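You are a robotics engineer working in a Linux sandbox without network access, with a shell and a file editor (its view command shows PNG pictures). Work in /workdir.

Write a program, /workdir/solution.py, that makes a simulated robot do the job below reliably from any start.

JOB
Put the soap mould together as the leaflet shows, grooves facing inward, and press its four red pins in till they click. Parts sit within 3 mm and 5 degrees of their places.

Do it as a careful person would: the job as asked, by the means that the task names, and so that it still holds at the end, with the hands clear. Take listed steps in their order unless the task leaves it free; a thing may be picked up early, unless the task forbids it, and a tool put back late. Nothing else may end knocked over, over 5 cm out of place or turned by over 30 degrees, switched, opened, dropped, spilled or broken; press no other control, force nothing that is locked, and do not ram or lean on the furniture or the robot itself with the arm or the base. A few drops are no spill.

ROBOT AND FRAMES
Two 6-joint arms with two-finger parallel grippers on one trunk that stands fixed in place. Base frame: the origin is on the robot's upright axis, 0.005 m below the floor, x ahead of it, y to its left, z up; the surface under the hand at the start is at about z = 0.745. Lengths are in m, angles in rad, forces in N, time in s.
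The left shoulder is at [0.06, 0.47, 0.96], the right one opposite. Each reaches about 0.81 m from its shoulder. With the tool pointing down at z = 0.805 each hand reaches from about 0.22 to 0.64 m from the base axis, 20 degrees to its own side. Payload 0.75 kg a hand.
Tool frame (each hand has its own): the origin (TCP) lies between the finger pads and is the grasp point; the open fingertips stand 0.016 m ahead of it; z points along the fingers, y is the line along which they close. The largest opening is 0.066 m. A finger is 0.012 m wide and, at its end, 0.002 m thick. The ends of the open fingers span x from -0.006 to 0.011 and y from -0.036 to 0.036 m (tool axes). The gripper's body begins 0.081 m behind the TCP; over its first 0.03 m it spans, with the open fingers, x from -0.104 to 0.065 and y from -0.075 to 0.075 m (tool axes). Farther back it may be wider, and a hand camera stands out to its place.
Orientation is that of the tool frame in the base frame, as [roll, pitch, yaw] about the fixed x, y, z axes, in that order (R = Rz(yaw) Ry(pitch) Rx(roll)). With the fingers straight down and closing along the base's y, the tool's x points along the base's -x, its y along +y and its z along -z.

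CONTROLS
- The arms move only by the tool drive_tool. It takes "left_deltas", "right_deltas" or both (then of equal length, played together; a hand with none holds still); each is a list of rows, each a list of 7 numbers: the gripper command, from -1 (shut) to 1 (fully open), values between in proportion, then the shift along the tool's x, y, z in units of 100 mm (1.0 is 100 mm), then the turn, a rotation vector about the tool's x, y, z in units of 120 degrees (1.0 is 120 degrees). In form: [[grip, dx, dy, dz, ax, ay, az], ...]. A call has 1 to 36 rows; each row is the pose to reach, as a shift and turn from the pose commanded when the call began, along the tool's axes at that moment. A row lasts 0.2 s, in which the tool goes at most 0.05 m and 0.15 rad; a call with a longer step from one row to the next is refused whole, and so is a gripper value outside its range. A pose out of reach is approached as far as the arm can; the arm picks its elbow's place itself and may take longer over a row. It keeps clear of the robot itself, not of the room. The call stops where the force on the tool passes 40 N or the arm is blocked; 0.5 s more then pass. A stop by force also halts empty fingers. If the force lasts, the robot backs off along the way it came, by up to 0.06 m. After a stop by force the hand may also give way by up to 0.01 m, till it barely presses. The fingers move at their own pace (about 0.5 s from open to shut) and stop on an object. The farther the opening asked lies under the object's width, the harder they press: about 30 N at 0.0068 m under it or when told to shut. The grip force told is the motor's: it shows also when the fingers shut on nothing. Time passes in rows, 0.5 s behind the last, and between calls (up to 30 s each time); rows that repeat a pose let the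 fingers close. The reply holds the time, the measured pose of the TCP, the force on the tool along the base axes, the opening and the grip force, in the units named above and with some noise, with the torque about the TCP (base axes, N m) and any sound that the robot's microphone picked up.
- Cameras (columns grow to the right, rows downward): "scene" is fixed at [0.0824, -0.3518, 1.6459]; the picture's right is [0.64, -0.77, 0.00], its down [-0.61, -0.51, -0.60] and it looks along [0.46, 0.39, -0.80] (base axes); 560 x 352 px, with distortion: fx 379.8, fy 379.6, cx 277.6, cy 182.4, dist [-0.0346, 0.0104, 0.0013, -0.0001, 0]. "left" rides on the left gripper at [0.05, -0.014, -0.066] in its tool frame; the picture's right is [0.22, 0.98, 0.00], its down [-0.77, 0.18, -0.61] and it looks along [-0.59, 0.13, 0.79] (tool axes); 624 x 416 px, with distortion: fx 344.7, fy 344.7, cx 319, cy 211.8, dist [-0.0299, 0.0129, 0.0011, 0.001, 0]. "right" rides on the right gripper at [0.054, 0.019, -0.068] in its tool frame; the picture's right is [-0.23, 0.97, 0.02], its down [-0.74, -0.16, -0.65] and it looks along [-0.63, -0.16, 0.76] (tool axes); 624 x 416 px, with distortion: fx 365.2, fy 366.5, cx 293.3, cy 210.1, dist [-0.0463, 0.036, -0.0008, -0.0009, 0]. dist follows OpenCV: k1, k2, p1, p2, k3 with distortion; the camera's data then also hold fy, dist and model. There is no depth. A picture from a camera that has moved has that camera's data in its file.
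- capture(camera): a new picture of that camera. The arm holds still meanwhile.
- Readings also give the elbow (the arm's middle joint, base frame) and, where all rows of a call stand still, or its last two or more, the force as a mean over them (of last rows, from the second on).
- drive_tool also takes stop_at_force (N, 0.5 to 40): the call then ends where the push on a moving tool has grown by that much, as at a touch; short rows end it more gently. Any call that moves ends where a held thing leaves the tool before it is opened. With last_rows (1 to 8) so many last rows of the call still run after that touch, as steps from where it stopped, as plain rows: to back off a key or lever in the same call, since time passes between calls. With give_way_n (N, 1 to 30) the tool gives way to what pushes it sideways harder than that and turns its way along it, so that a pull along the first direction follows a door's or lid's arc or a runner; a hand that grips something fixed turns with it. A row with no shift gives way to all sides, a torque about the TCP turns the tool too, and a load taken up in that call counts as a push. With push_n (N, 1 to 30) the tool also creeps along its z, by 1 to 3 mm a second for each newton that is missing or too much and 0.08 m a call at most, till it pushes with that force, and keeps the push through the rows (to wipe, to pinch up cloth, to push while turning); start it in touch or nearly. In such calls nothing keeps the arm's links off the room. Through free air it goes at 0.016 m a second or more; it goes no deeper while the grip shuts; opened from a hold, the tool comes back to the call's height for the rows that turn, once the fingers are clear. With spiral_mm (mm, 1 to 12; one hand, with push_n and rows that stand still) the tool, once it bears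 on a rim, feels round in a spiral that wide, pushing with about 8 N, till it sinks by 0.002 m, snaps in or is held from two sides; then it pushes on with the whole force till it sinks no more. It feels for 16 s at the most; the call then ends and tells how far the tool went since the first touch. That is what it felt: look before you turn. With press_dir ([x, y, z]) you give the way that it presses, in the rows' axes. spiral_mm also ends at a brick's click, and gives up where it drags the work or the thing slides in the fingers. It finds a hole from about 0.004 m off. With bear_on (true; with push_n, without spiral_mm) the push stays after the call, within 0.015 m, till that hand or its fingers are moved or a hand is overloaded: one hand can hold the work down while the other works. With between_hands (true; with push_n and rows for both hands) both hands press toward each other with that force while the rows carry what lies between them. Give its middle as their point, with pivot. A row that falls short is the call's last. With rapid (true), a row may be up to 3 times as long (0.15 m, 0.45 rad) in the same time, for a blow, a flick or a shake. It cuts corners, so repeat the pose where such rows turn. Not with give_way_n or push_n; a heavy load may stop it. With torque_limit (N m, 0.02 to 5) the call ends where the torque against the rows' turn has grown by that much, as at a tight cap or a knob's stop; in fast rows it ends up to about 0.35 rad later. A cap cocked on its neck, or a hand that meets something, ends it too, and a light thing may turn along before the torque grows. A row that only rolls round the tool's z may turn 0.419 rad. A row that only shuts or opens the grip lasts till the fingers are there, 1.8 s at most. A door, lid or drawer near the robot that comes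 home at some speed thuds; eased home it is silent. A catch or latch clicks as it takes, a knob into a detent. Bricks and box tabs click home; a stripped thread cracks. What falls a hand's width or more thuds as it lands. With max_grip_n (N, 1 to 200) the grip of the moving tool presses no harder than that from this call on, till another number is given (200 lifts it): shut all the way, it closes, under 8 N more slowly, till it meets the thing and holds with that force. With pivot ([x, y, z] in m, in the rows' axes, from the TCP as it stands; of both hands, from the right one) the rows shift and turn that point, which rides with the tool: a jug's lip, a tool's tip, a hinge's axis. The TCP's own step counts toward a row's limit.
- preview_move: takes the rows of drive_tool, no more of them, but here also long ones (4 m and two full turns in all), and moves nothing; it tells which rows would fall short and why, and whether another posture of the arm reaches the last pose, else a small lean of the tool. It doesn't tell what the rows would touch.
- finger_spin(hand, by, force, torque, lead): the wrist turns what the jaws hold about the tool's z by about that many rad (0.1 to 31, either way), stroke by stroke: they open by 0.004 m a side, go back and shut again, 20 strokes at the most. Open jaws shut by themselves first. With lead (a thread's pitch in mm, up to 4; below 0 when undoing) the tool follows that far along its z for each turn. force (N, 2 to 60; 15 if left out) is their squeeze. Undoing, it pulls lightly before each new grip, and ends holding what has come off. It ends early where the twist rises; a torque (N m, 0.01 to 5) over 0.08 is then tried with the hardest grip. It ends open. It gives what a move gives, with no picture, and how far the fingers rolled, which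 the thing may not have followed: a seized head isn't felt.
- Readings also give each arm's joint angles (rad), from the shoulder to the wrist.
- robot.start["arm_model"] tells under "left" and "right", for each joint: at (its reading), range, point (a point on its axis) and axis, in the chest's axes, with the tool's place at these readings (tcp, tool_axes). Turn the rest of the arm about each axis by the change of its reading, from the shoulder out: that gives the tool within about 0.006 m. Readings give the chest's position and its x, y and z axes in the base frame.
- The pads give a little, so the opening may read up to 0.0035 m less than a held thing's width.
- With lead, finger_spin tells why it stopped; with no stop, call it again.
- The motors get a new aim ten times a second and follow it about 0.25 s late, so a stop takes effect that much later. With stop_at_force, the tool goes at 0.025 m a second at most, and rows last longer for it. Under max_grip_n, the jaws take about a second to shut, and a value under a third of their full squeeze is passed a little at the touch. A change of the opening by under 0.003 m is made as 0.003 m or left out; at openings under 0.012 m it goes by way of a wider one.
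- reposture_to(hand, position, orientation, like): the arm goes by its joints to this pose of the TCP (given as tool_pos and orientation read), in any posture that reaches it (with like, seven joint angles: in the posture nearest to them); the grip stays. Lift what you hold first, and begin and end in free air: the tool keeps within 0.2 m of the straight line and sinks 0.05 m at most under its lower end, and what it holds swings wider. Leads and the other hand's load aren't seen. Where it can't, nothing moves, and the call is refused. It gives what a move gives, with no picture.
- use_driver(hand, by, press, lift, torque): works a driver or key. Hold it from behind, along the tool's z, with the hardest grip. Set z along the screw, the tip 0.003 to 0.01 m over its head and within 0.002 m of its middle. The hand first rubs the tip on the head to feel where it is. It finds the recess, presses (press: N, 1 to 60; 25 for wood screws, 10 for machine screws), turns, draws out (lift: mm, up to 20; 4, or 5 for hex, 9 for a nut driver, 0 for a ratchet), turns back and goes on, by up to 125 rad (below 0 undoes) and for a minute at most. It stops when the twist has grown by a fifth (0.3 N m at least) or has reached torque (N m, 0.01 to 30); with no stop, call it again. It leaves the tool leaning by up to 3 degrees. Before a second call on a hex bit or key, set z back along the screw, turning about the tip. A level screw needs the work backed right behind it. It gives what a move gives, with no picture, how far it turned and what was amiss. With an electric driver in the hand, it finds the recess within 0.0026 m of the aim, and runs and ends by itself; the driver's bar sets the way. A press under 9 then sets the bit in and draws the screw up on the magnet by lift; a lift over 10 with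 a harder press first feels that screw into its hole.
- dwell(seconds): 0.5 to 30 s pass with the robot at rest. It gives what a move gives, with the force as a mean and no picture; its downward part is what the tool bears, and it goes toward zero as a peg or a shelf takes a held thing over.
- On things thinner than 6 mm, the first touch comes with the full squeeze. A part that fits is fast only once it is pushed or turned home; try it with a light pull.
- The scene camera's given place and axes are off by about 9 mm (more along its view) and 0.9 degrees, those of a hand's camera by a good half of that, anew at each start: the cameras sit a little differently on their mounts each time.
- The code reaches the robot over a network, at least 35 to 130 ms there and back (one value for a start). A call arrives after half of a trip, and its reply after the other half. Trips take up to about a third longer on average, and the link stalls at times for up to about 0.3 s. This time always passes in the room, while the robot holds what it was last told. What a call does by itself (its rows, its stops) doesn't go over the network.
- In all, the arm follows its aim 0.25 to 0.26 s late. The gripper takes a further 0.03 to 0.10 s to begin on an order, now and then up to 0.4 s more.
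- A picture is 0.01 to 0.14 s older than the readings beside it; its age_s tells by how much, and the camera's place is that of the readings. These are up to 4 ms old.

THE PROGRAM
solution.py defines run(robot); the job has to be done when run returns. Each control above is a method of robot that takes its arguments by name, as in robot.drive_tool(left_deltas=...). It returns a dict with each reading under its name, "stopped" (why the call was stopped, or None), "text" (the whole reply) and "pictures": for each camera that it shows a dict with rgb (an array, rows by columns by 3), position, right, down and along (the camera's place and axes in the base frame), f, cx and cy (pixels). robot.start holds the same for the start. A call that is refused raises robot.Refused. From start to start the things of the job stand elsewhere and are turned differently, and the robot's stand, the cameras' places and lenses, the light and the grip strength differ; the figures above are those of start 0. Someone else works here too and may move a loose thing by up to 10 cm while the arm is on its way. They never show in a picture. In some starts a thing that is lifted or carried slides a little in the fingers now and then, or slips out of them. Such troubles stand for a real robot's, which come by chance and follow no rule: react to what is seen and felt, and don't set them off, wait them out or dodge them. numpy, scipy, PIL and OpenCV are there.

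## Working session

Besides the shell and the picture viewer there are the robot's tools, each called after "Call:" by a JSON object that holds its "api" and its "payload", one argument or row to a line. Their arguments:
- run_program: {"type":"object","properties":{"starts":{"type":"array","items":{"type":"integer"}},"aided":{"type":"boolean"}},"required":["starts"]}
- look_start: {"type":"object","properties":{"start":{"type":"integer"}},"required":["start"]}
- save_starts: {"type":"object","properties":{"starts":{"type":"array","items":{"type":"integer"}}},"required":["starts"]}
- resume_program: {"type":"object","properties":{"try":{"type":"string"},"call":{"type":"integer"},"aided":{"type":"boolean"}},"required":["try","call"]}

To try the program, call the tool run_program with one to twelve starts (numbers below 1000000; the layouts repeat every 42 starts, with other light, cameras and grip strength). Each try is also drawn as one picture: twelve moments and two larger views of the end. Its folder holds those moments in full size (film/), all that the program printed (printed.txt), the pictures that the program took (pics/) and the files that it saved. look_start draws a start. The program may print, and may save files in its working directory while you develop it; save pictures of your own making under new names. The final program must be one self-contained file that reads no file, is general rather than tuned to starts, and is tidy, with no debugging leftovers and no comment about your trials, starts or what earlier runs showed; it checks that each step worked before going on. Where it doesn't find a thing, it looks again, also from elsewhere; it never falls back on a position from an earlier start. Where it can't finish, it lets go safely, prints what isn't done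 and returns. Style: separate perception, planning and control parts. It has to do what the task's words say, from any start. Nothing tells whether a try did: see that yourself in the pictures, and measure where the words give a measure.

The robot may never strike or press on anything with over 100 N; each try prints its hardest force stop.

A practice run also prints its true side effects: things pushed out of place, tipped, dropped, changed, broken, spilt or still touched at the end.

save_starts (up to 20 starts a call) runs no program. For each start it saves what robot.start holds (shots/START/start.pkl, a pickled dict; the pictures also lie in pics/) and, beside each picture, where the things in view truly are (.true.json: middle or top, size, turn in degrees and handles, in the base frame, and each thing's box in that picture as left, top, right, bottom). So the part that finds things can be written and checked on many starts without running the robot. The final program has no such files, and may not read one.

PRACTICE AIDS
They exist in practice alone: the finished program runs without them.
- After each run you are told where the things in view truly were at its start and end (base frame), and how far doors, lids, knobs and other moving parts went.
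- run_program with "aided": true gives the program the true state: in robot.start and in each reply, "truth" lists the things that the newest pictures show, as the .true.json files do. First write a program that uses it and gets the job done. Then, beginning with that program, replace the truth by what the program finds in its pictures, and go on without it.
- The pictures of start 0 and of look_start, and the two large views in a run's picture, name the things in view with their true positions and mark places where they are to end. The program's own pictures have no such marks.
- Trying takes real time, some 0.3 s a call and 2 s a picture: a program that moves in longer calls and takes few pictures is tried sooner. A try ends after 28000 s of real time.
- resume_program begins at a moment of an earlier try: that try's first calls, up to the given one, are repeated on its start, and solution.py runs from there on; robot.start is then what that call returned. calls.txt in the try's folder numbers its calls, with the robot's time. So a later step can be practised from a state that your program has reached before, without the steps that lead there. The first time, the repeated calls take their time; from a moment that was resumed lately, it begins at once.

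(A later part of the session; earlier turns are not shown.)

```bash
cd /workdir && cat src/h_*.py
```

```text
# ==================================================================================================
# Planning: grasps, and the route of a part from the table to its seat
# ==================================================================================================

HOVER = 0.06  # how far over a grasp or a seat the straight moves begin
STAND_OFF = 0.006  # how far from a part a push begins
HAND_OVER_COST, PUT_DOWN_COST = 4.0, 4.5
LEANS = np.array([0, 4, 7, 10, 13]) * DEG  # a long wall let go at such a lean settles upright
SHAFT_HOLDS = 32, 22  # where a pin may be taken by its shaft, in mm from its point
FINGER_LEVELS = np.array([16, 12, 8, 4, 0, -5, -10, -16, -23, -32, -42, -52]) * MM


@dataclass
class Grasps:
    """Ways to hold a part: the TCP's poses in the part's frame, the widths gripped, and costs."""
    poses: np.ndarray
    widths: np.ndarray
    costs: np.ndarray

    def __getitem__(self, index):
        return Grasps(self.poses[index], self.widths[index], self.costs[index])


def bar_grasps(part):
    """Grasps over any long edge or face of a wall or divider, tilted along its length."""
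    size_x, size_y, size_z = part.size
    places = span(size_x / 2 - (0.032 if "wall" in part.kind else 0.014), 0.014)
    tilts = -41, -35, -27, -15, 0, 15, 27, 35, 41
    across = grid(places, tilts, (0, 180), [0], (0.021, 0.014), [size_y], [size_z])
    below = grid(span(0.04, 0.04), (-50, -25, 0, 25, 50), (0, 180), [180], [0.015], [size_y], [size_z])
    flat = grid(span(1, 0.5) * places[0], (-20, 0, 20), (0, 180), (-90, 90), [min(size_y, 0.011)],
                [size_z], [size_y])
    place, tilt, flip, roll, depth, width, height = np.vstack([across, below, flat]).T
    poses = (shift(place, 0, size_z / 2) @ turn("x", roll * DEG) @ shift(z=height / 2 - depth)
             @ turn("y", np.pi + tilt * DEG) @ turn("z", flip * DEG) @ shift(z=-FINGERTIP))
    lever = 0.055 if "wall" in part.kind else 0.06
    return Grasps(poses, width, (place / lever) ** 2 + (tilt / 50) ** 2 + 0.7 * (depth < 0.02))


def pin_grasps(part):
    """Grasps on the head, which serve to set the pin, and on the shaft, which serve to pass it on."""
    heights = np.array([PIN_LENGTH - HEAD_LENGTH / 2, *SHAFT_HOLDS]) * MM * part.scale
    height, tilt, flip, roll = grid(heights, (0, 25, 40, 48, 54, 60, 72, 85, 100, 115, 130), (0, 180),
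                                    (0, 90, 180, 270)).T
    head = height == heights[0]
    poses = (shift(z=height) @ turn("z", roll * DEG) @ turn("y", np.pi + tilt * DEG) @ turn("z", flip * DEG)
             @ shift(z=np.where(head, 0.005, 0.0035) - FINGERTIP))
    return Grasps(poses, 2 * np.where(head, HEAD_RADIUS, PIN_RADIUS) * MM * part.scale, 1.0 * ~head)


def grasps_of(part):
    return pin_grasps(part) if part.kind == "pin" else bar_grasps(part)


def usable_grasps(arm, part):
    grasps = grasps_of(part)
    return grasps[arm.clears(part, grasps.poses)]


def grasp_of(arm):
    """The grasp by which an arm holds its load."""
    return Grasps(inverse(arm.hold)[None], np.array([arm.opening + 0.002]), np.zeros(1))


def shortage(value, enough, least):
    """A cost that grows to 1 as a value falls from enough to the least that will do."""
    return np.where(value < least, np.inf, (np.maximum(enough - value, 0) / (enough - least)) ** 2)


def reach_costs(arm, tools, margin):
    """Costs of the postures for these tool poses and for hovering over them."""
    costs = [shortage(joint_margin(arm.solve(shift(z=z) @ tools)), 0.35, margin) for z in (0, HOVER + 0.03)]
    return 1.5 * np.maximum(*costs)


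def stretch_costs(arm, tools):
    """Costs of fine work at these tool poses: the straighter the arm, the less sure its moves."""
    return 28 * shortage(arm.solve(shift(z=0.03) @ tools)[..., 2], 1.1, 0.33)


def body_costs(bench, arm, tools, least, ignore=()):
    """Costs of coming near the things with the hand's body, or near where the robot guards its own."""
    joints, hand, body = arm.solve(tools), arm.hand_balls(0.02), slice(2 * len(FINGER_BALLS), None)
    centres, radii = arm.balls(joints)
    to_things = bench.clearance(centres[:, body], radii[body], ignore)
    to_platform = box_distance(apply(arm.reported(joints), hand[:, :3]), *PLATFORM) - hand[:, 3]
    return shortage(np.minimum(to_things, to_platform.min(1) + 0.006), 0.022, least)


def lowest_tip(tools, openings):
    """The height of the lowest corner of the fingertips."""
    _, half_width, _, thickness = FINGER[0]
    up = tools[..., 2, :]
    return (up[..., 3] + FINGERTIP * up[..., 2] - half_width * np.abs(up[..., 0])
            - (openings / 2 + thickness) * np.abs(up[..., 1]))


def finger_room(bench, tools, openings, ignore, levels=FINGER_LEVELS):
    """How far the fingers stay from the things near them as they come straight down to these poses."""
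    points = finger_points(0, levels).reshape(-1, 3)
    outward = np.outer(np.repeat([0.5, -0.5], len(points) // 2), [0, 1, 0])
    points = apply(tools, points + openings[:, None, None] * outward)
    points = np.concatenate([points + [0, 0, z] for z in (0, 0.008, 0.02, 0.035)], 1)
    return bench.clearance(points, 0, ignore, table=False)


def pick_variants(part):
    """The poses, from where a part rests, into which the closing fingers may turn it; and their costs."""
    if part.kind == "pin":
        swivels, leans = np.vstack([grid([0], sorted(span(42, 7), key=abs)),
                                    grid((-20, 20, -35, 35), (0, -12, 12))]).T * DEG
        pivot = inverse(part.pose) @ shift(*apply(part.pose, [0, 0, np.mean(SHAFT_HOLDS) * MM]))
        rolls = turn("z", np.arctan2(part.pose[2, 1], part.pose[2, 0]) + leans)
        return pivot @ turn("z", swivels) @ inverse(pivot) @ rolls, 4 * np.abs(leans) + 15 * np.abs(swivels)
    leans = np.array([0, -8, 8, -15, 15, -22, 22] if "wall" in part.kind else [0, -4, 4, -8, 8]) * DEG
    pivot = shift(z=part.size[2] / 2) @ shift(*0.008 * part.pose[2, :3])
    return pivot @ turn("x", leans) @ inverse(pivot), 2 * (leans != 0) + (leans / (8 * DEG)) ** 2


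def pick_openings(bench, part, tools, widths):
    """For each grasp, the opening that best clears the part and its neighbours, and a cost."""
    margins, costs = np.array([0.007, 0.005, 0.0035, 0.0025]), []
    if part.kind == "pin":  # only its shaft swivels surely
        skew = np.abs(tools[:, :3, 1] @ part.pose[:3, 2])
        barred, widths, give = (skew > 0.1) & (widths > 0.01), widths + 0.026 * skew, 0.003
    else:
        barred, widths, give = False, widths + 0.012 * np.abs(tools[:, 2, 1]), 0.009
    fallen = part.kind != "pin" and part.pose[2, 2] < 0.9  # so perhaps beside what doesn't give way
    for margin in margins:
        tips = finger_room(bench, tools, widths + 2 * margin, [part], FINGER_LEVELS[:1])
        flanks = finger_room(bench, tools, widths + 2 * margin, [part])
        costs.append(3 * shortage(margin, 0.007, 0.002) + 4 * shortage(tips, 0.006, 0)
                     + (16 if fallen else 6) * shortage(flanks, 0.004, -give))
    return widths + 2 * margins[np.argmin(costs, 0)], np.where(barred, np.inf, np.min(costs, 0))


def pick_costs(bench, arm, part, grasps):
    """Costs (variants x grasps) of picking a part up; a variant is tried only where it may be better."""
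    variants, extras = pick_variants(part)
    table = np.full((len(variants), len(grasps.poses)), np.inf)
    for k, (variant, extra) in enumerate(zip(variants, extras)):
        tools = part.pose @ variant @ grasps.poses
        costs = extra + reach_costs(arm, tools, 0.1) + shortage(-np.abs(tools[:, 2, 1]), -0.1, -0.75)
        costs += 3 * shortage(lowest_tip(tools, grasps.widths + 0.008) - bench.table, 0.001, -0.0045)
        if (left := costs < table.min(0)).any():
            costs[left] += body_costs(bench, arm, tools[left], 0.005)
        if (left := costs < table.min(0)).any():
            table[k, left] = costs[left] + pick_openings(bench, part, tools[left], grasps.widths[left])[1]
    return table


def seat_variants(part):
    """The poses, from its seat, in which a part may be let go; and their costs."""
    if part.kind == "long wall":
        edge = shift(y=part.size[1] / 2)
        off_liner = shift(y=-(0.1 + LINER[2] * np.tan(LEANS)) * MM)
        return off_liner @ edge @ turn("x", -LEANS) @ inverse(edge), (LEANS > 0) + (LEANS / (8 * DEG)) ** 2
    steps = {"short wall": 1, "pin": 24}.get(part.kind, 2)
    return turn("z", np.arange(steps) * 2 * np.pi / steps), np.zeros(steps)


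def place_costs(bench, arm, part, index, grasps, margin=0.1):
    """Costs (variants x grasps) of setting a part into a seat."""
    variants, extra = seat_variants(part)
    gone = [part] + [stray for stray in bench.strays if stray.kind == part.kind]
    proud = shift(z=0.006 * (part.kind == "pin"))
    tools = ((proud @ bench.seat_pose(part.kind, index) @ variants)[:, None] @ grasps.poses).reshape(-1, 4, 4)
    costs = np.where(tools[:, 2, 2] < -0.35, np.repeat(extra, len(grasps.poses)) + 1 + tools[:, 2, 2], np.inf)
    if (left := np.isfinite(costs)).any():
        costs[left] += reach_costs(arm, tools[left], margin) + stretch_costs(arm, tools[left])
    if (left := np.isfinite(costs)).any():
        costs[left] += body_costs(bench, arm, tools[left], 0.06 * margin, gone)
    if (left := np.isfinite(costs)).any():
        openings = np.tile(grasps.widths, len(variants))[left] + 0.012
        costs[left] += shortage(finger_room(bench, tools[left], openings, gone), 0.008, 0.035 * margin)
    return costs.reshape(len(variants), -1)


def plan_press(bench, pin):
    """The arm, and its pose, with the edge of its shut fingertips on a pin's head."""
    azimuth, tilt, flip = grid(np.arange(0, 360, 15), np.arange(8, 62, 4), (0, 180)).T * DEG
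    tools = (shift(*pin.top) @ turn("z", azimuth) @ turn("y", np.pi - tilt)
             @ shift(-FINGER[0, 1], 0, -FINGERTIP) @ turn("z", flip))
    home = shift(z=-bench.misses(pin)[0, 2]) @ tools
    costs = np.array([reach_costs(arm, tools, 0.08) + body_costs(bench, arm, home, 0.004, [pin])
                      + 2 * tilt ** 2 + bench.whim(len(tools)) for arm in bench.arms])
    if not np.isfinite(costs.min()):
        raise Setback("no hand reaches the pin's head")
    hand, k = np.unravel_index(costs.argmin(), costs.shape)
    return bench.arms[hand], tools[k]


def touching_poses(bench, part, spot, way, opening):
    """Poses in which a finger touches a part at a spot, or with its flank near it; openings and costs."""
    azimuth, tilt, roll = grid(np.arange(0, 360, 15), np.arange(5, 56, 7), np.arange(0, 360, 20)).T * DEG
    tools = turn("z", azimuth) @ turn("y", np.pi - tilt) @ turn("z", roll)
    corners = apply(tools, finger_points(opening, FINGER_LEVELS[:1])[0])
    tools[:, :3, 3] = spot - corners[range(len(tools)), (corners @ way).argmax(1)]
    tools = tools[np.max([joint_margin(arm.solve(tools)) for arm in bench.arms], 0) > 0]
    edges = finger_points(opening, np.arange(FINGERTIP, -0.04, -0.003)).reshape(-1, 3)
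    skin = apply(tools, np.r_[edges, edges * [0.3, 1, 1]]) - spot
    ahead, thickness = skin @ way, np.abs(way @ part.pose[:3, :3]) @ part.size
    aside = skin - ahead[..., None] * way
    facing = (part.distance(spot + 0.004 * way + aside) < 0.001) & (ahead < thickness + 2 * STAND_OFF)
    depths = facing * (ahead + 0.06 * length(aside))
    wedging = (depths / (length(aside) + 0.001)).max(1)
    costs = 6 * shortage(-wedging, 0, -0.7) + depths.max(1) / 0.004 + 2 * (1 + tools[:, 2, 2])
    return shift(*np.outer(-way, (facing * ahead).max(1))) @ tools, np.full(len(tools), opening), costs


def plan_push(bench, part, spots, step):
    """The arm, its pose and its opening to push a part by a step at the first spot that suits; or None."""
    options = [touching_poses(bench, part, spot, unit(step), opening)
               for spot in spots for opening in (0, 0.045)]
    tools, openings, costs = map(np.concatenate, zip(*options))
    costs += np.repeat(np.arange(len(options)) // 2, [len(option[0]) for option in options]) ** 2 / 20
    lowest = lowest_tip(tools, openings) - bench.base.pose[2, 3] - BOARD[2] * MM
    costs += 0.8 * (openings > 0) + shortage(lowest, 0.005, -0.008)
    costs += np.abs(lowest) / 0.015  # lest the part tip over
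    for way in (step, -STAND_OFF * unit(step)):
        costs += shortage(finger_room(bench, shift(*way) @ tools, openings, [part]), 0.006, 0.002)
    costs = np.array([costs + reach_costs(arm, tools, 0.06) + 0.2 * stretch_costs(arm, tools)
                      + body_costs(bench, arm, tools, 0.006) + bench.whim(len(tools)) for arm in bench.arms])
    if not np.isfinite(costs).any():
        return None
    hand, k = np.unravel_index(costs.argmin(), costs.shape)
    note(" push plan", costs.min(), hand, openings[k], part.pose[:3, :3].T @ tools[k, :3, 2], part.pose[:3, :3].T @ tools[k, :3, 1], apply(inverse(part.pose) @ tools[k], [0, openings[k] / 2, FINGERTIP]) / MM)  #DBG
    return bench.arms[hand], tools[k], openings[k]


def helpful_pushes(bench, wall):
    """Pushes that may make a short wall drop home: their merit, part, spots, way and length."""
    mates = [part for part in bench.mould if part.kind == "long wall"]
    proper, actual = bench.crossings(wall.kind, wall.seat, (LAP, "long wall"))
    along, across, sunk = apply(inverse(wall.pose), actual).T / wall.scale / MM
    sides, lodged = np.sign(along), sunk < 3
    overhangs, misses = CORNER_Y - np.abs(along), bench.misses(wall) / MM
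    splays = ((actual - proper) * unit(proper - proper.mean(0))).sum(1) / MM
    note(" STUCK", "overhang", overhangs, "across", across, "sunk", sunk, "splay", splays)  #DBG
    for k, (mate, side) in enumerate(zip(mates, sides)):
        if lodged.any():
            room = overhangs[k] + splays[k] + LINER_PLAY + NOTCH_PLAY
            end = [[side * wall.shape.high[0] / MM, 0, 18 + sunk[k] * 0.8]]
            yield min(side * (sides * overhangs)[lodged].mean(), room), wall, end, [-side, 0, 0], room
        if lodged[k]:
            room, end = splays[k] + LINER_PLAY, np.sign(apply(inverse(mate.pose), actual[k])[0])
            spots = grid(end * np.array([85, 55, 20, -20, 127]), [-WALL_THICKNESS / 2], (12, 34))
            yield min(-overhangs[k], room), mate, spots, [0, 1, 0], room
        on_liner = 2 < LAP - sunk[k] < 7
        if not lodged.any() and LAP - sunk[k] > 2:
            yield -0.5 * on_liner, wall, [[side * 62, 0, WALL_HEIGHT]], [0, 0, -1], 3
        for way in (-1, 1) if lodged[k] else (-1,) if on_liner else ():
            need = way * across[k] if lodged[k] else misses[int(side > 0), 1] + 0.5
            spots = grid(side * np.array([56, 100]), [-way * WALL_THICKNESS / 2], [12 if lodged[k] else 24])
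            yield need - 0.5 * lodged.any(), wall, spots, [0, way, 0], max(need, 0.5)


def plan_coax(bench, wall):
    """The arm, its pose and opening, the part and the step of the push that is likeliest to help."""
    pushes = list(helpful_pushes(bench, wall))
    merits = [push[0] + 0.4 * wall.pushes * bench.dice.random() for push in pushes]
< truncated lines 262-275 >
...x", angles[:, 2])
    places = shift(*grid([0.38], (-0.07, 0.07), [bench.table + 0.17]).T)
    return (places[:, None] @ attitudes @ shift(z=-part.size[2] / 2)).reshape(-1, 4, 4)


def meeting_costs(bench, arm, grasps, poses):
    """Costs (grasps x poses) of holding a part at meeting poses, and of drawing back from them."""
    tools = poses @ grasps.poses[:, None]
    costs = np.where(tools[..., 2, 2] < 0.15, 1 + tools[..., 2, 2], np.inf)
    for back in (0, HOVER):
        left = np.isfinite(costs)
        costs[left] += shortage(joint_margin(arm.solve(tools[left] @ shift(z=-back))), 0.5, 0.2)
    hand, left = arm.hand_balls(0.04), np.isfinite(costs)
    lowest = (apply(tools[left], hand[:, :3])[..., 2] - hand[:, 3]).min(1)
    costs[left] += shortage(lowest - bench.table, 0.12, 0.06)
    return costs


def hand_over_costs(bench, part, giver, given, taken):
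    """Costs (given x taken grasps) of passing a part to the other hand."""
    def hands(arm, grasps, back):
        balls = np.array([arm.hand_balls(width + 0.014) for width in grasps.widths])
        return apply(grasps.poses @ shift(z=-back), balls[..., :3]), balls[0, :, 3]

    poses, taker = meeting_poses(bench, part), bench.other(giver)
    coming = [hands(taker, taken, back) for back in np.linspace(0, HOVER, 4)]
    waiting, radii = hands(giver, given, 0)
    gaps = np.min([[gap_between((centres, radii), balls) for centres in waiting] for balls in coming], 0)
    taking = meeting_costs(bench, taker, taken, poses)
    best = np.array([(giving + taking).min(1) for giving in meeting_costs(bench, giver, given, poses)])
    return HAND_OVER_COST + 2 * shortage(gaps, 0.03, 0.008) + 0.3 * best


def plan_meeting(bench, giver, grasp):
    """The pose at which the giver is to hold its load out for the other hand to take it by a grasp."""
    taker, poses = bench.other(giver), meeting_poses(bench, giver.load)
    held = grasp_of(giver)
    costs = meeting_costs(bench, giver, held, poses)[0] + meeting_costs(bench, taker, grasp[None], poses)[0]
    giving, taking = giver.solve(poses @ held.poses), taker.solve(poses @ grasp.poses)
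    costs += 0.15 * (travel(giver.joints, giving) + travel(taker.joints, taking)) + 0.5 * (1 - poses[:, 2, 2])
    for k in np.argsort(costs)[:np.isfinite(costs).sum()]:
        balls = giver.balls(giving[k]), taker.balls(taking[k], grasp.widths + 0.014)
        free = min(bench.clearance(*giver.balls(giving[k], loaded=True)), bench.clearance(*balls[1]))
        if gap_between(*balls) > 0.004 and free > ELBOW_ROOM:
            return poses[k]
    raise Setback("the hands find no place to meet")


def resting_places(bench, part):
    """Poses in which a part may be put down on a free part of the table, and their costs."""
    x, y, yaw = grid(np.arange(0.26, 0.68, 0.05), np.arange(-0.42, 0.6, 0.06), np.arange(0, 360, 30)).T
    poses, balls = shift(x, y, bench.table) @ turn("z", yaw * DEG), part.balls()
    if part.kind == "pin":
        poses = poses @ shift(z=PIN_RADIUS * MM) @ turn("y", PIN_SLOPE - np.pi / 2)
    gaps = bench.clearance(apply(poses, balls[:, :3]), balls[:, 3], table=False)
    insets = bench.insets(part, poses)
    costs = 3 * shortage(gaps, 0.08, 0.025) + 3 * shortage(insets, 0.1, 0.04) + bench.whim(len(poses))
    best = np.argsort(costs)[:400]
    return poses[best], costs[best] + PUT_DOWN_COST


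def table_costs(bench, arm, tools, widths):
    """Costs of holding a part by these tool poses while it rests on a free part of the table."""
    costs = 3 * shortage(lowest_tip(tools, widths + 0.008) - bench.table, 0.001, -0.003)
    costs += shortage(-tools[..., 2, 2], 0.7, 0.4)
    left = np.isfinite(costs)
    costs[left] += reach_costs(arm, tools[left], 0.1)
    return costs


def plan_put_down(bench, arm, poses, costs):
    """The cost and the tool's pose for putting its load down at the best of some resting places."""
    part, rolls = arm.load, np.arange(0, 360, 15 if arm.load.kind == "pin" else 90) * DEG
    if part.kind == "pin":
        variants, extra = turn("z", rolls), 0
    else:
        heights = np.abs(turn("x", rolls)[:, 2, :3]) @ part.size / 2
        variants = shift(z=heights) @ turn("x", rolls) @ shift(z=-heights[0])
        extra = 30 * (rolls != 0) + 60 * ("divider" in part.kind)
    tools = poses[:, None] @ variants @ inverse(arm.hold)
    costs = costs[:, None] + extra + table_costs(bench, arm, tools, arm.opening)
    if (left := np.isfinite(costs)).any():
        costs[left] += body_costs(bench, arm, tools[left], 0.005)
    return costs.min(), tools.reshape(-1, 4, 4)[costs.argmin()]


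def plan_lay_aside(bench, arm):
    """The tool's pose for putting down a load that is not wanted now."""
    cost, tool = plan_put_down(bench, arm, *resting_places(bench, arm.load))
    if not np.isfinite(cost):
        raise Setback(f"there is no room to put the {arm.load.kind} down")
    return tool


@dataclass
class Step:
    """The next thing to do with a part, and the cost of its whole route to a seat."""
    cost: float
    target: object  # a grasp, a pose of the tool or the index of a seat
    action: str
    arm: Arm
    part: Part


class Router:
    """Plans by which hands, grasps and halts on the table the parts of one kind go to their seats."""

    def __init__(self, bench, kind):
        self.bench, self.sample = bench, Part(kind, np.eye(4), bench.base.scale)
        self.grasps = {arm: usable_grasps(arm, self.sample) for arm in bench.arms}
        self.passes = {arm: hand_over_costs(bench, self.sample, arm, own, self.grasps[bench.other(arm)])
                       for arm, own in self.grasps.items()}

    def onward(self, index, places, handling):
        """The costs of going on to a seat: from each hand's grasps, and from each resting place."""
        bench, held, own = self.bench, {}, {}
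        for arm, grasps in self.grasps.items():
            own[arm] = grasps.costs + 2 * bench.whim(len(grasps.costs))
            held[arm] = own[arm] + place_costs(bench, arm, self.sample, index, grasps).min(0)
        for arm in bench.arms * 3:
            resting = places + np.min([(handling[each] + held[each]).min(1) for each in bench.arms], 0)
            passed = (self.passes[arm] + held[bench.other(arm)]).min(1)
            halted = np.inf if "divider" in self.sample.kind else (handling[arm] + resting[:, None]).min(0)
            held[arm] = np.minimum(held[arm], own[arm] + np.minimum(passed, halted))
        return held, resting

    def steps_in_hand(self, arm, index, held, poses, resting):
        bench, part, other = self.bench, arm.load, self.bench.other(arm)
        passed = hand_over_costs(bench, part, arm, grasp_of(arm), self.grasps[other])[0] + held[other]
        fitted = place_costs(bench, arm, part, index, grasp_of(arm), 0.03).min()
        taken = self.grasps[other][passed.argmin()]
        return [Step(fitted + 2 * arm.failures ** 2, index, "fit", arm, part),
                Step(passed.min() + arm.failures ** 2, taken, "hand over", arm, part),
                Step(*plan_put_down(bench, arm, poses, resting), "put down", arm, part)]

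    def next_step(self, seats):
        """Shares the parts out among the open seats, and gives the step to begin with."""
        bench, kind, table = self.bench, self.sample.kind, []
        poses, places = resting_places(bench, self.sample)
        handling = {arm: table_costs(bench, arm, poses[:, None] @ grasps.poses, grasps.widths)
                    for arm, grasps in self.grasps.items()}
        onward = [self.onward(index, places, handling) for index in seats]
        for arm in [arm for arm in bench.arms if arm.load]:
            table.append([self.steps_in_hand(arm, index, held, poses, resting)
                          for index, (held, resting) in zip(seats, onward)])
        for part in [part for part in bench.loose if part.kind == kind]:
            picks = {arm: pick_costs(bench, arm, part, grasps).min(0) for arm, grasps in self.grasps.items()}
            totals = [{arm: picks[arm] + held[arm] for arm in picks} for held, _ in onward]
            table.append([[Step(costs.min(), self.grasps[arm][costs.argmin()], "pick", arm, part)
                           for arm, costs in total.items()] for total in totals])
        table = [[min(steps, key=lambda step: step.cost) for steps in row] for row in table]
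        costs = np.reshape([[min(step.cost, 999) for step in row] for row in table], (-1, len(seats)))
        note(" costs", costs)  #DBG
        options = [(table[j][k], k) for j, k in zip(*linear_sum_assignment(costs)) if costs[j, k] < 999]
        step = min(options, key=lambda option: self.rank(*option))[0] if options else None
        if not step or step.action == "pick" and any(arm.load for arm in bench.arms):
            raise Setback(f"there is no way to put in a {kind}")
        return step

    def rank(self, step, order):
        """What is in a hand goes first, then what lies in the way; of long parts, the far one first."""
        far_first = order * ("long" in step.part.kind)
        return step.action == "pick", step.part not in self.bench.strays, far_first, step.cost


# ==================================================================================================
# Planning: making room, by drawing the base a little nearer or sliding the block off a pin
# ==================================================================================================

DRAW_COST, SLIDE_COST = 3.0, 3.0
LEEWAY = 0.038  # how far either may end from where it stood
FRICTION_RADIUS = 0.15  # the distance from the base's middle at which the table's friction acts


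def far_side_cost(bench):
    wall = Part("long wall", np.eye(4), bench.base.scale)
    usable = [(arm, usable_grasps(arm, wall)) for arm in bench.arms]
    return min((place_costs(bench, arm, wall, 0, own) + own.costs).min() for arm, own in usable)


def drawn(base, hook, distance):
    """The base's pose after a point on it has been drawn some way toward the robot."""
    lever = np.array([-hook[1], hook[0]]) / FRICTION_RADIUS
    slide = np.linalg.solve(np.eye(2) + np.outer(lever, lever), [0, -distance])
    return base.pose @ shift(*slide) @ turn("z", lever @ slide / FRICTION_RADIUS)


def plan_hook(bench, arm, hook):
    """The tool's pose, and its cost, with the shut fingertips on the board just behind the liner."""
    azimuth, tilt, roll = grid(np.arange(-90, 91, 15), np.arange(15, 60, 5), np.arange(0, 360, 15)).T * DEG
    tools = turn("z", azimuth) @ turn("y", np.pi - tilt) @ turn("z", roll) @ shift(z=-FINGERTIP)
    tools = shift(*apply(bench.base.pose, hook + [0, 0.014, 0])) @ shift(z=-lowest_tip(tools, 0)) @ tools
    costs = reach_costs(arm, tools, 0.1) + body_costs(bench, arm, tools, 0.008)
    costs += 8 * (tools[:, :3, 2] @ bench.base.pose[:3, 1]) ** 2
    return tools[costs.argmin()], costs.min()


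def plan_draw(bench):
    """The arm, its pose, the point on the liner's far edge and the distance to draw it; or None."""
    base, pose = bench.base, bench.base.pose
    best, least = None, far_side_cost(bench)
    gaps = np.array([part.gap_to(base) for part in bench.loose])
    note("far side", least)  #DBG
    for along in span(0.09, 0.03) if least > DRAW_COST else ():
        hook = np.array([along, LINER[1] / 2 * MM, BOARD[2] * MM]) * base.scale
        plans = [(*plan_hook(bench, arm, hook), arm) for arm in bench.arms]
        tool, strain, arm = min(plans, key=lambda plan: plan[1])
        for distance in np.arange(0.012, 0.06, 0.007):
            base.pose = drawn(base, hook, distance)
            stray = offset(base.pose, bench.homes["base"].pose)
            if length(stray[:2]) < LEEWAY and abs(stray[5]) < 20 * DEG:
                crowding = np.minimum(gaps, 0.012) - [part.gap_to(base) for part in bench.loose]
                cost = DRAW_COST + 0.2 * strain + far_side_cost(bench)
                cost += (crowding.max(initial=0) / 0.008) ** 2
                if cost < least:
                    best, least = (arm, tool, hook, distance), cost
            base.pose = pose
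    note("draw", least, *((best[0].side, best[1][:3, 2], best[2] / MM, best[3] / MM) if best else ()))  #DBG
    return best


def easiest_pick(bench, part):
    return min(pick_costs(bench, arm, part, usable_grasps(arm, part)).min() for arm in bench.arms)


def block_slides(bench, block):
    """The motions along the table that the block has room for, those that leave the pins freest first."""
    home = bench.homes.setdefault("block", Part("block", block.pose, block.scale))
    x, y, yaw = grid(span(0.04, 0.005), span(0.04, 0.005), span(0.16, 0.08)).T[:, None] * np.c_[0:1:4j]
    motions = shift(x, y) @ shift(*block.middle) @ turn("z", yaw) @ shift(*-block.middle)
    poses, costs = motions[-1] @ block.pose, 2 * np.hypot(x[-1], y[-1])
    free = bench.insets(block, poses) > min(*bench.insets(block, block.pose[None]), 0.03)
    free &= length(apply(motions[-1], block.middle) - home.middle) < LEEWAY
    free &= np.abs(np.sin(yaw_of(poses) - yaw_of(home.pose))) < 0.3
    for part in bench.resting:
        if part is not block and part.gap_to(block) < 0.09:
            balls = part.balls()
            gaps = block.distance(apply(inverse(motions) @ part.pose, balls[:, :3])) - balls[:, 3]
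            free &= gaps.min((0, 2)) > min(gaps[0].min(), 0.007) - 0.001
            if part.kind == "pin":
                costs += shortage(gaps[-1], 0.065, -0.02).sum(1)
    return motions[-1, free][np.argsort(costs[free])]


def plan_slide(bench):
    """If the block makes a pin hard to take: the arm, the block, a grasp and the motion to slide it by."""
    block = next((part for part in bench.loose if part.kind == "block"), None)
    near = [part for part in bench.loose if block and part.kind == "pin" and part.gap_to(block) < 0.05]
    before = np.minimum([easiest_pick(bench, pin) for pin in near], 99)
    if not (before > SLIDE_COST - 2 * bench.setbacks).any():
        return None
    grasps, pose = grasps_of(block), block.pose
    picks = [pick_costs(bench, arm, block, grasps)[0] + grasps.costs for arm in bench.arms]
    for motion in block_slides(bench, block)[:40]:
        tools = motion @ pose @ grasps.poses
        costs = np.add(picks, [body_costs(bench, arm, tools, 0.008) for arm in bench.arms])
        costs += shortage(finger_room(bench, tools, grasps.widths + 0.008, [block]), 0.008, 0.002)
        if np.isfinite(costs.min()):
            block.pose = motion @ pose
            gain = sum(before - np.minimum([easiest_pick(bench, pin) for pin in near], 99))
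            block.pose = pose
            note(" block slide", before, gain, (apply(motion, block.middle) - block.middle) / MM)  #DBG
            if gain > 1 / (1 + bench.setbacks):
                hand, k = np.unravel_index(costs.argmin(), costs.shape)
                return bench.arms[hand], block, grasps[k], motion
            if before.max() < 99:
                break
    return None
```

```bash
cd /workdir && cat src/j_*.py
```

```text
# ==================================================================================================
# Control: looking, picking and handing over
# ==================================================================================================

PADS = shift(z=0.01)  # where a hand grips, from its TCP
TIP = (0, 0, FINGERTIP)
HAND_AIM = np.array([2, 1, 2, 55, 100, 40])  # tolerances for an open hand, in mm and mrad
GUIDED_AIM = np.array([0.35, 0.35, 0.9, 40, 25, 10])  # and for work among the parts of the mould


class Skills:
    def __init__(self, driver, bench):
        self.driver, self.bench = driver, bench

    def go(self, arm, posture):
        """Takes an arm to a posture through free air, sending the other one to rest if need be."""
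        other = self.bench.other(arm)
        crowded = gap_between(arm.balls(posture, loaded=True), other.balls()) < ELBOW_ROOM
        way = plan_transit(self.bench, arm, posture)
        if (crowded or way is None) and not other.load:
            if (away := plan_transit(self.bench, other, other.rest)) is not None:
                self.driver.transit(other, away)
                way = plan_transit(self.bench, arm, posture)
        if way is None:
            raise Setback(f"the {arm.side} arm finds no free way")
        self.driver.transit(arm, way)

    def stand_by(self, arm, postures, part=None):
        """Takes the free hand to where it can watch a part while the other arm takes some postures."""
        self.driver.jaws[arm] = arm.opening = FULL_OPENING
        self.go(arm, plan_watch(self.bench, arm, postures, part))

    def look(self, arm, target, distance, earlier=()):
        self.driver.jaws[arm] = arm.opening = FULL_OPENING
        self.go(arm, plan_look(self.bench, arm, target, distance, earlier))
        return self.driver.capture(arm)

    def reach(self, arm, goal, laxity):
        """Takes the open hand straight to a pose, to within some multiple of the usual tolerances."""
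        ran, touching = self.driver.glide(arm, goal, stop_at_force=20), self.driver.push[arm] > 5
        if (touching or not ran) and length(offset(arm.tool(), goal)[:3]) > 0.004:
            raise Setback(f"the {arm.side} hand met something")
        self.driver.hem_in(arm, touching)
        self.driver.settle(arm, PADS, goal @ PADS, laxity * HAND_AIM, tries=3)
        if length(offset(arm.tool() @ PADS, goal @ PADS)[:3]) > 0.008:
            raise Setback(f"the {arm.side} hand fell short")

    def rise(self, arm, height=HOVER):
        """Lifts the hand straight up by a height, or as far as the arm reaches."""
        goals = shift(z=np.linspace(0, height, 13)) @ arm.tool()
        self.driver.glide(arm, goals[np.cumprod(within_reach(arm, goals)).sum() - 1])

    def grip(self, arm, part, width):
        self.driver.set_jaws(arm, 0, rows=4)
        note(" grip", arm.opening / MM, width / MM, self.driver.reading[f"{arm.side}_gripper_force"])  #DBG
        if not max(width - 0.0055, EMPTY_OPENING) < arm.opening < width + 0.003:
            self.driver.set_jaws(arm, max(width, arm.opening) + 0.012)
            raise Setback(f"the {arm.side} hand missed the {part.kind}")
        arm.load, arm.hold, arm.failures = part, inverse(arm.tool()) @ part.pose, 0

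    def release(self, arm, room):
        arm.load = None
        self.driver.set_jaws(arm, min(arm.opening + room, FULL_OPENING), rows=3)
        self.driver.hem_in(arm, False)

    def take(self, arm, part, grasp):
        """Looks at a resting part twice, comes straight down on it and grips it."""
        driver, bench = self.driver, self.bench
        variant = pick_variants(part)[0][pick_costs(bench, arm, part, grasp[None]).argmin()]
        overview = self.look(arm, part.middle, 0.15 + 0.3 * part.size[0])
        if not track_part([overview], bench, part):
            raise Setback(f"the {part.kind} is not where it was")
        hovers = arm.solve(shift(z=HOVER + np.arange(4) * 0.02) @ part.pose @ variant @ grasp.poses)
        self.go(arm, hovers[np.minimum(bench.clearance(*arm.balls(hovers)), 0.008).argmax()])
        close_up = driver.capture(arm)
        if not track_part([overview, close_up], bench, part) or belied([close_up], bench, [part]):
            raise Setback(f"the {part.kind} has been moved")
        goal = part.pose @ variant @ grasp.poses
        driver.jaws[arm] = pick_openings(bench, part, goal[None], grasp.widths[None])[0][0]
        goal = shift(z=max(bench.table - lowest_tip(goal, driver.jaws[arm]) - 0.5 * MM, 0)) @ goal
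        self.reach(arm, shift(z=0.03) @ goal, 1.2)
        self.reach(arm, goal, 0.8)
        self.grip(arm, part, grasp.widths)
        arm.hold = arm.hold @ variant

    def pick(self, arm, part, grasp):
        self.take(arm, part, grasp)
        self.rise(arm, HOVER + 0.01)

    def slide(self, arm, part, grasp, motion):
        """Moves a part along the table without lifting it."""
        self.take(arm, part, grasp)
        try:
            self.driver.glide(arm, shift(z=0.001) @ motion @ arm.tool())
        finally:
            self.release(arm, 0.012)
        self.rise(arm)

    def hand_over(self, giver, grasp):
        driver, bench = self.driver, self.bench
        taker, part = bench.other(giver), giver.load
        self.go(giver, giver.solve(plan_meeting(bench, giver, grasp) @ inverse(giver.hold)))
        self.stand_by(taker, [giver.joints])
        views = [driver.capture(taker), driver.capture(giver)]
        find_load(views, bench, giver, carried=True)
        self.go(taker, taker.solve(part.pose @ grasp.poses @ shift(z=-HOVER)))
        views.append(driver.capture(taker))
        found = find_load(views, bench, giver)
        keep("hold", views, part, bench.parts)  #DBG
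        if not found:
            raise Setback(f"the {part.kind} cannot be made out in the {giver.side} hand")
        goal = part.pose @ grasp.poses
        driver.jaws[taker] = grasp.widths + 0.014
        try:
            self.reach(taker, goal @ shift(z=-0.03), 2)
            self.reach(taker, goal, 0.8)
            self.grip(taker, part, grasp.widths)
            self.release(giver, 0.018)
        finally:
            idle = giver if taker.load else taker
            driver.glide(idle, plan_retreat(bench, idle), LOADED_PACE)

    def put_down(self, arm, goal):
        driver, part = self.driver, arm.load
        self.go(arm, arm.solve(shift(z=HOVER + 0.02) @ goal))
        for height in (0.02, *np.arange(0.012, -0.011, -0.003)):
            if not driver.glide(arm, shift(z=height) @ goal) or driver.push[arm] > 3:
                break
        self.release(arm, 0.02)
        part.pose = goal @ arm.hold
        self.rise(arm)

    def press_home(self, pin):
        """Bears down on a pin with the shut fingertips, harder and harder till it clicks."""
        driver, bench = self.driver, self.bench
        arm, goal = plan_press(bench, pin)
        edge = apply(inverse(goal), pin.top)
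        driver.jaws[arm] = 0
        self.go(arm, arm.solve(shift(z=HOVER) @ goal))
        self.stand_by(bench.other(arm), [arm.joints, arm.solve(goal)], pin)
        self.inspect(pin)
        if pin.checked:
            return
        goal = shift(*pin.top - apply(goal, edge)) @ goal
        self.reach(arm, shift(z=0.006) @ goal, 0.7)
        driver.hem_in(arm)
        clicks, force, home = driver.clicks, 2, pin.top[2] - bench.misses(pin)[0, 2]
        point = apply(arm.tool(), edge)
        while driver.clicks == clicks and force < 36 and point[2] > home - 0.004:
            ran = driver.press(arm, point, np.r_[pin.top[:2], point[2] - 0.002], force)
            before, point = point, apply(arm.tool(), edge)
            note(" press", force, driver.push[arm], (point - np.r_[pin.top[:2], home]) / MM, np.array(driver.reading[f"{arm.side}_ft_force"]))  #DBG
            sunk = before[2] - point[2]
            force = max(force + 3 * (sunk < 0.0015) - 3 * (sunk > 0.004), 2) if ran else np.inf
        if driver.clicks > clicks and force < 36:  # the catch takes a little short of home
            driver.press(arm, point, np.r_[pin.top[:2], point[2] - 0.002], force)
        pin.checked = driver.clicks > clicks or abs(point[2] - home) < 0.0035
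        pin.pose = bench.seat_pose("pin", pin.seat) @ shift(z=0 if pin.checked else max(point[2] - home, 0))
        driver.press(arm, point, point + [0, 0, 0.006], -3)
        self.rise(arm)

    def coax_home(self, wall):
        """Gives a short wall that rests in the notches, or a wall under it, a push so that it drops home."""
        driver, bench = self.driver, self.bench
        arm, touch, opening, part, step = plan_coax(bench, wall)
        contact, back = inverse(part.pose) @ touch, shift(*-STAND_OFF * unit(step))
        wall.pushes += 1
        driver.jaws[arm] = opening
        self.go(arm, arm.solve(shift(z=HOVER) @ back @ touch))
        self.stand_by(bench.other(arm), [arm.joints, arm.solve(touch)], wall)
        self.inspect(wall)
        if wall.checked:
            return
        touch = part.pose @ contact
        self.reach(arm, shift(z=0.03) @ back @ touch, 1.5)
        self.reach(arm, shift(z=0.002) @ back @ touch, 1)
        goal = shift(*step) @ shift(z=-0.4 * length(step)) @ touch  # sinking, so as not to hold the wall up
        driver.hem_in(arm)
        driver.glide(arm, goal, CREEPING_PACE)
        lag = np.inf
        for _ in range(2):
            point = apply(arm.tool(), TIP)
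            left = apply(goal, TIP) - point
            note(" pushed", -left @ unit(step) / MM, -left / MM, np.array(driver.reading[f"{arm.side}_ft_force"]))  #DBG
            gain, lag = lag - left @ unit(step), left @ unit(step)
            if lag < 0.8 * MM or gain < 0.5 * MM:
                break
            driver.inch(arm, point, left, gauge(wall.pose, GUIDED_AIM))
        note(" pushed", (apply(arm.tool(), TIP) - apply(goal, TIP)) @ unit(step) / MM, np.array(driver.reading[f"{arm.side}_ft_force"]))  #DBG
        driver.glide(arm, back @ arm.tool())
        self.rise(arm)
        self.inspect(wall)
        if not wall.checked and wall.pushes % 5 == 0:
            raise Setback("the short wall does not drop home")

    def inspect(self, part):
        """Measures where a part that has been let go in the mould has come to rest."""
        bench = self.bench
        views = [self.driver.capture(arm) for arm in bench.arms]
        found = find_seated(views, bench, part)
        keep("placed", views, part, bench.parts)  #DBG
        if found:
            track_mould(views, bench)
            bench.judge(part)
        if not found or part.seat is None:
            raise Setback(f"the {part.kind} does not sit in its place")

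    def draw_base(self, arm, tool, hook, distance):
        """Hooks the shut fingers behind the liner and draws the base toward the robot."""
        driver, base = self.driver, self.bench.base
        way, fingers = -base.pose[:3, 1], finger_points(0, np.linspace(FINGERTIP, 0, 17)).reshape(-1, 3)
        low = apply(inverse(base.pose) @ tool, fingers) - hook
        slack = low[low[:, 2] < LINER[2] * MM, 1].min()
        driver.jaws[arm] = 0
        self.go(arm, arm.solve(shift(z=HOVER) @ tool))
        self.reach(arm, shift(z=0.01) @ tool, 1.5)
        driver.glide(arm, shift(z=-0.004) @ tool)
        for aim in np.arange(0.004, slack + distance + 0.04, 0.004):
            ran = driver.drag(arm, shift(*aim * way) @ shift(z=-0.008) @ tool)
            moved = arm.tool()[:3, 3] - tool[:3, 3]
            note(" drag", aim / MM, moved @ base.pose[:3, :3] / MM, np.array(driver.reading[f"{arm.side}_ft_force"]))  #DBG
            if not ran or moved @ way > slack + distance - 0.003:
                break
        base.pose = drawn(base, hook, moved @ way - slack)
        self.rise(arm)


# ==================================================================================================
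# Control: setting a part into its seat while the other hand's camera watches
# ==================================================================================================

OVER, UNDER = 0.0022, 0.0028  # how far over a gate a part is centred, and how far under it is then sent
STEP_DOWN = 0.005  # so little that a part which is caught bears only a few newtons
FLOOR, LEDGE = (0.0, "base"), (LAP, "long wall")  # the seat and the notches' floor, taken as gates
HEAD_START = 0.005  # by which one end of a bar goes in before the other
LODGING = 5  # mm by which a short wall is set toward the robot, so that the notches guide and bear it
AIR_AIM = np.array([2, 2, 2, 15, 8, 3.5])  # tolerances for a bar in free air, in mm and mrad
PIN_AIM = np.array([2, 2, 2, 14, 14, 200])


class Fitting:
    """One hand's work of setting its load into a seat.

    The part is turned only in free air; among the other parts it is guided by pure shifts.
    """

    def __init__(self, skills, arm, index):
        self.skills, self.driver, self.bench = skills, skills.driver, skills.bench
        self.arm, self.part, self.index = arm, arm.load, index
        self.gates = GATES[self.part.kind][:1 if self.part.kind == "short wall" else None]
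        self.catches = dict.fromkeys([*self.gates, FLOOR, LEDGE], 0)  # how often it was caught at each
        self.seen = False  # whether the part has been made out since it was carried
        self.choose_variant(0)
        self.aim_at(self.gates[0])

    def choose_variant(self, reluctance):
        arm, variants = self.arm, seat_variants(self.part)[0]
        costs = place_costs(self.bench, arm, self.part, self.index, grasp_of(arm), 0.03)[:, 0]
        costs += reluctance * travel(arm.joints, arm.solve(self.seat @ variants @ inverse(arm.hold)))
        if not np.isfinite(costs.min()):
            raise Setback(f"the {self.part.kind} has slid too far in the fingers")
        self.variant = variants[costs.argmin()]

    def aim_at(self, gate):
        """Aims at a gate: clear of the liner, and elsewhere a little otherwise after each catch."""
        count = self.catches[gate]
        spiral = 0.15 * count * np.array([np.cos(2.4 * count), np.sin(2.4 * count)])
        self.aside = MM * np.array([0, -0.7 - 0.5 * min(count, 4)] if gate[1] == "base" else spiral)
        if self.part.kind == "short wall":
            sideways = -0.6 if gate == LEDGE else 0.35 * (-1) ** count * ((count % 7 + 1) // 2)
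            self.aside = MM * np.array([-LODGING * SEATS["short wall"][self.index][1, 0], sideways])
        self.gate, self.level = gate, gate[0] * MM * self.part.scale

    @property
    def seat(self):
        return self.bench.seat_pose(self.part.kind, self.index)

    def goal(self, height, tilt=0.0):
        """Where the part should be with its lower end at a height over the gate."""
        height += self.level + abs(tilt) * CORNER_Y * MM
        berth = self.bench.berth(self.part.kind, self.index, self.gate)
        return berth @ shift(*self.aside, height) @ turn("y", tilt) @ self.variant

    def leads(self):
        """The part's points that are to pass the gate, and their ways to where they are to pass it."""
        passing = self.seat @ shift(*self.aside, self.level) @ self.variant
        proper, actual = self.bench.crossings(self.part.kind, self.index, self.gate)
        points = apply(self.part.pose @ inverse(passing), proper)
        return points, actual - points

    def heights(self):
        return -self.leads()[1][:, 2]

    def pending(self):
        """Which of these points are not through: still over the gate, or gone down beside it."""
        astray = np.abs(self.leads()[1] @ self.seat[:3, :2]) / MM
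        return (self.heights() > -1.2 * MM) | (astray > (8, 2.5 if "divider" in self.part.kind else 8)).any(1)

    def watch(self):
        """Measures the part and the mould anew; tells whether the part was made out."""
        views = [self.driver.capture(arm) for arm in self.bench.arms]
        found = find_load(views, self.bench, self.arm, carried=not self.seen)
        self.seen |= found
        keep("watch", views, self.part, self.bench.parts)  #DBG
        track_mould(views, self.bench, self.arm if found else None)
        note(" AT", self.level / MM, -self.leads()[1] @ self.seat[:3, :3] / MM, "push", self.driver.push[self.arm], "" if found else "BLIND")  #DBG
        keep("watch", views, self.part, self.bench.parts)  #DBG
        return found

    def approach(self):
        arm, watcher = self.arm, self.bench.other(self.arm)
        heights = OVER, -self.level, HOVER + 0.015 - self.level
        postures = [arm.solve(self.goal(height) @ inverse(arm.hold)) for height in heights]
        self.skills.go(arm, postures[-1])
        self.skills.stand_by(watcher, postures)
        self.watch()
        self.choose_variant(1.0)

    def slant(self):
        """The tilt that sends one end ahead: that which is farther from the hand."""
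        if self.part.kind in ("pin", "long wall"):
            return 0.0
        side = -np.copysign(1, (self.variant @ inverse(self.arm.hold) @ PADS)[0, 3])
        return side * HEAD_START / length(np.subtract(*self.leads()[0]))

    def line_up(self):
        """Turns the part to suit its seat while it sinks through free air, the joints' play taken up."""
        arm, driver = self.arm, self.driver
        driver.hem_in(arm, False)
        for laxity in (1, 1.3, 1.8):
            tilt, tolerances = self.slant(), laxity * (PIN_AIM if self.part.kind == "pin" else AIR_AIM)
            for height in (0.036, 0.024):
                driver.glide(arm, self.goal(height, tilt) @ inverse(arm.hold))
            if not self.watch():
                raise Setback(f"the {self.part.kind} cannot be made out in the {arm.side} hand")
            for height in np.linspace(self.heights().min() - 0.003, 0.008, 5):
                if driver.settle(arm, arm.hold, self.goal(height, self.slant()), tolerances, tries=1):
                    return

    def guide(self, height, leading=slice(None), force=2, trims=4):
        """Shifts the part till its leading points are a height over the gate, or under it, or it bears."""
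        def wanted():
            ways = self.leads()[1][leading]
            return np.r_[ways.mean(0)[:2], height + (ways[:, 2].min() if height < 0 else ways[:, 2].max())]

        for extra in range(-int(abs(wanted()[2]) / STEP_DOWN), trims + 1):
            point, way, extra = self.leads()[0][leading].mean(0), wanted(), max(extra, 0)
            centred = length(way[:2]) < (0.4 + 0.06 * extra) * MM
            if way[2] > -1 * MM if height < 0 else centred and abs(way[2]) < 1.5 * MM:
                break
            way[2] = np.clip(way[2] - 0.6 * MM * extra * (height < 0), -STEP_DOWN, 2 * STEP_DOWN)
            engaged = self.gate != self.gates[0] or self.heights().min() + way[2] < 1.5 * MM
            self.driver.hem_in(self.arm, engaged)
            self.driver.inch(self.arm, point, way, gauge(self.seat, GUIDED_AIM))
            note("  guide", height / MM, -self.leads()[1] @ self.seat[:3, :3] / MM, self.driver.push[self.arm])  #DBG
            lag = self.leads()[0][leading, 2].mean() - point[2] - way[2]
            if lag > 1.5 * MM and self.driver.push[self.arm] > force:
                break

    def thread(self, gate):
        """Takes the part through a gate, its lower end first; tells whether the way down is open."""
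        first = gate == self.gates[0]
        self.aim_at(gate)
        for _ in range(4):
            pending, heights = self.pending(), self.heights()
            if not pending.any():
                break
            leading = pending & ((heights < heights[pending].min() + 0.0025) | (gate[1] == "base"))
            if not 0.8 * MM < heights[leading].min() < 0.006:
                self.guide(0.005, leading, trims=0)
                self.watch()
            self.guide(OVER, leading, trims=7)
            for depth in (UNDER, 1.6 * UNDER):  # farther, if it is too near the gate to tell
                self.guide(-min(depth, self.level), leading, force=2 if first and pending.all() else 3.5)
                self.watch()
                if not -2 * MM < self.heights()[leading].max() < -0.6 * MM:
                    break
            if self.pending()[leading].any():
                note("CAUGHT", self.part.kind, self.index, self.gate[0], leading, self.pending())  #DBG
                self.catches[gate] += 1
                if first and self.pending().all() or abs(self.part.pose[2, 0]) > 0.07:
                    return False
            self.aim_at(gate)
        note("THROUGH", self.part.kind, self.index, self.gate[0], self.pending(), "attempt", self.catches[gate])  #DBG
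        return not self.pending().any()

    def go_in(self):
        for _ in range(7):
            self.line_up()
            if all(self.thread(gate) for gate in self.gates):
                return
            self.aim_at(self.gates[0])
            self.guide(0.005, trims=0)
        raise Setback(f"the {self.part.kind} does not go in")

    def set_down(self):
        if self.part.kind == "pin":  # it would jam if it were held all the way
            return self.guide(0.012 - self.level)
        if self.part.kind == "short wall":  # it finds its laps best by its own weight
            self.aim_at(LEDGE)
            return self.guide(OVER, trims=1)
        self.aim_at(FLOOR)
        if self.part.kind != "long wall":
            self.aside = np.zeros(2)
            return self.guide(-0.1 * MM, force=5)
        for inward in (0.15 * MM, 0.8 * MM):  # till an end lies against the liner
            self.aside = np.array([0, inward])
            self.guide(0)
            self.watch()
            gaps = self.leads()[1] @ self.seat[:3, 1] - inward
            if gaps.min() < 0 or gaps.max() < 0.8 * MM:
                break

    def let_go(self):
        part = self.part
        self.skills.release(self.arm, 0.026 if part.kind == "long wall" else 0.014)
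        part.pose, part.seat = part.pose @ inverse(self.variant), self.index
        self.skills.rise(self.arm)

    def perform(self):
        self.approach()
        checkpoint(self.skills.job, "over")  #DBG
        try:
            self.go_in()
            self.set_down()
        except Setback:
            self.aim_at(self.gates[0])
            if not self.pending().any():  # to lift it now could carry other parts along
                self.let_go()
            raise
        self.let_go()
        if self.part.kind != "pin":
            self.driver.set_jaws(self.arm, FULL_OPENING, rows=1)
            self.skills.inspect(self.part)
```

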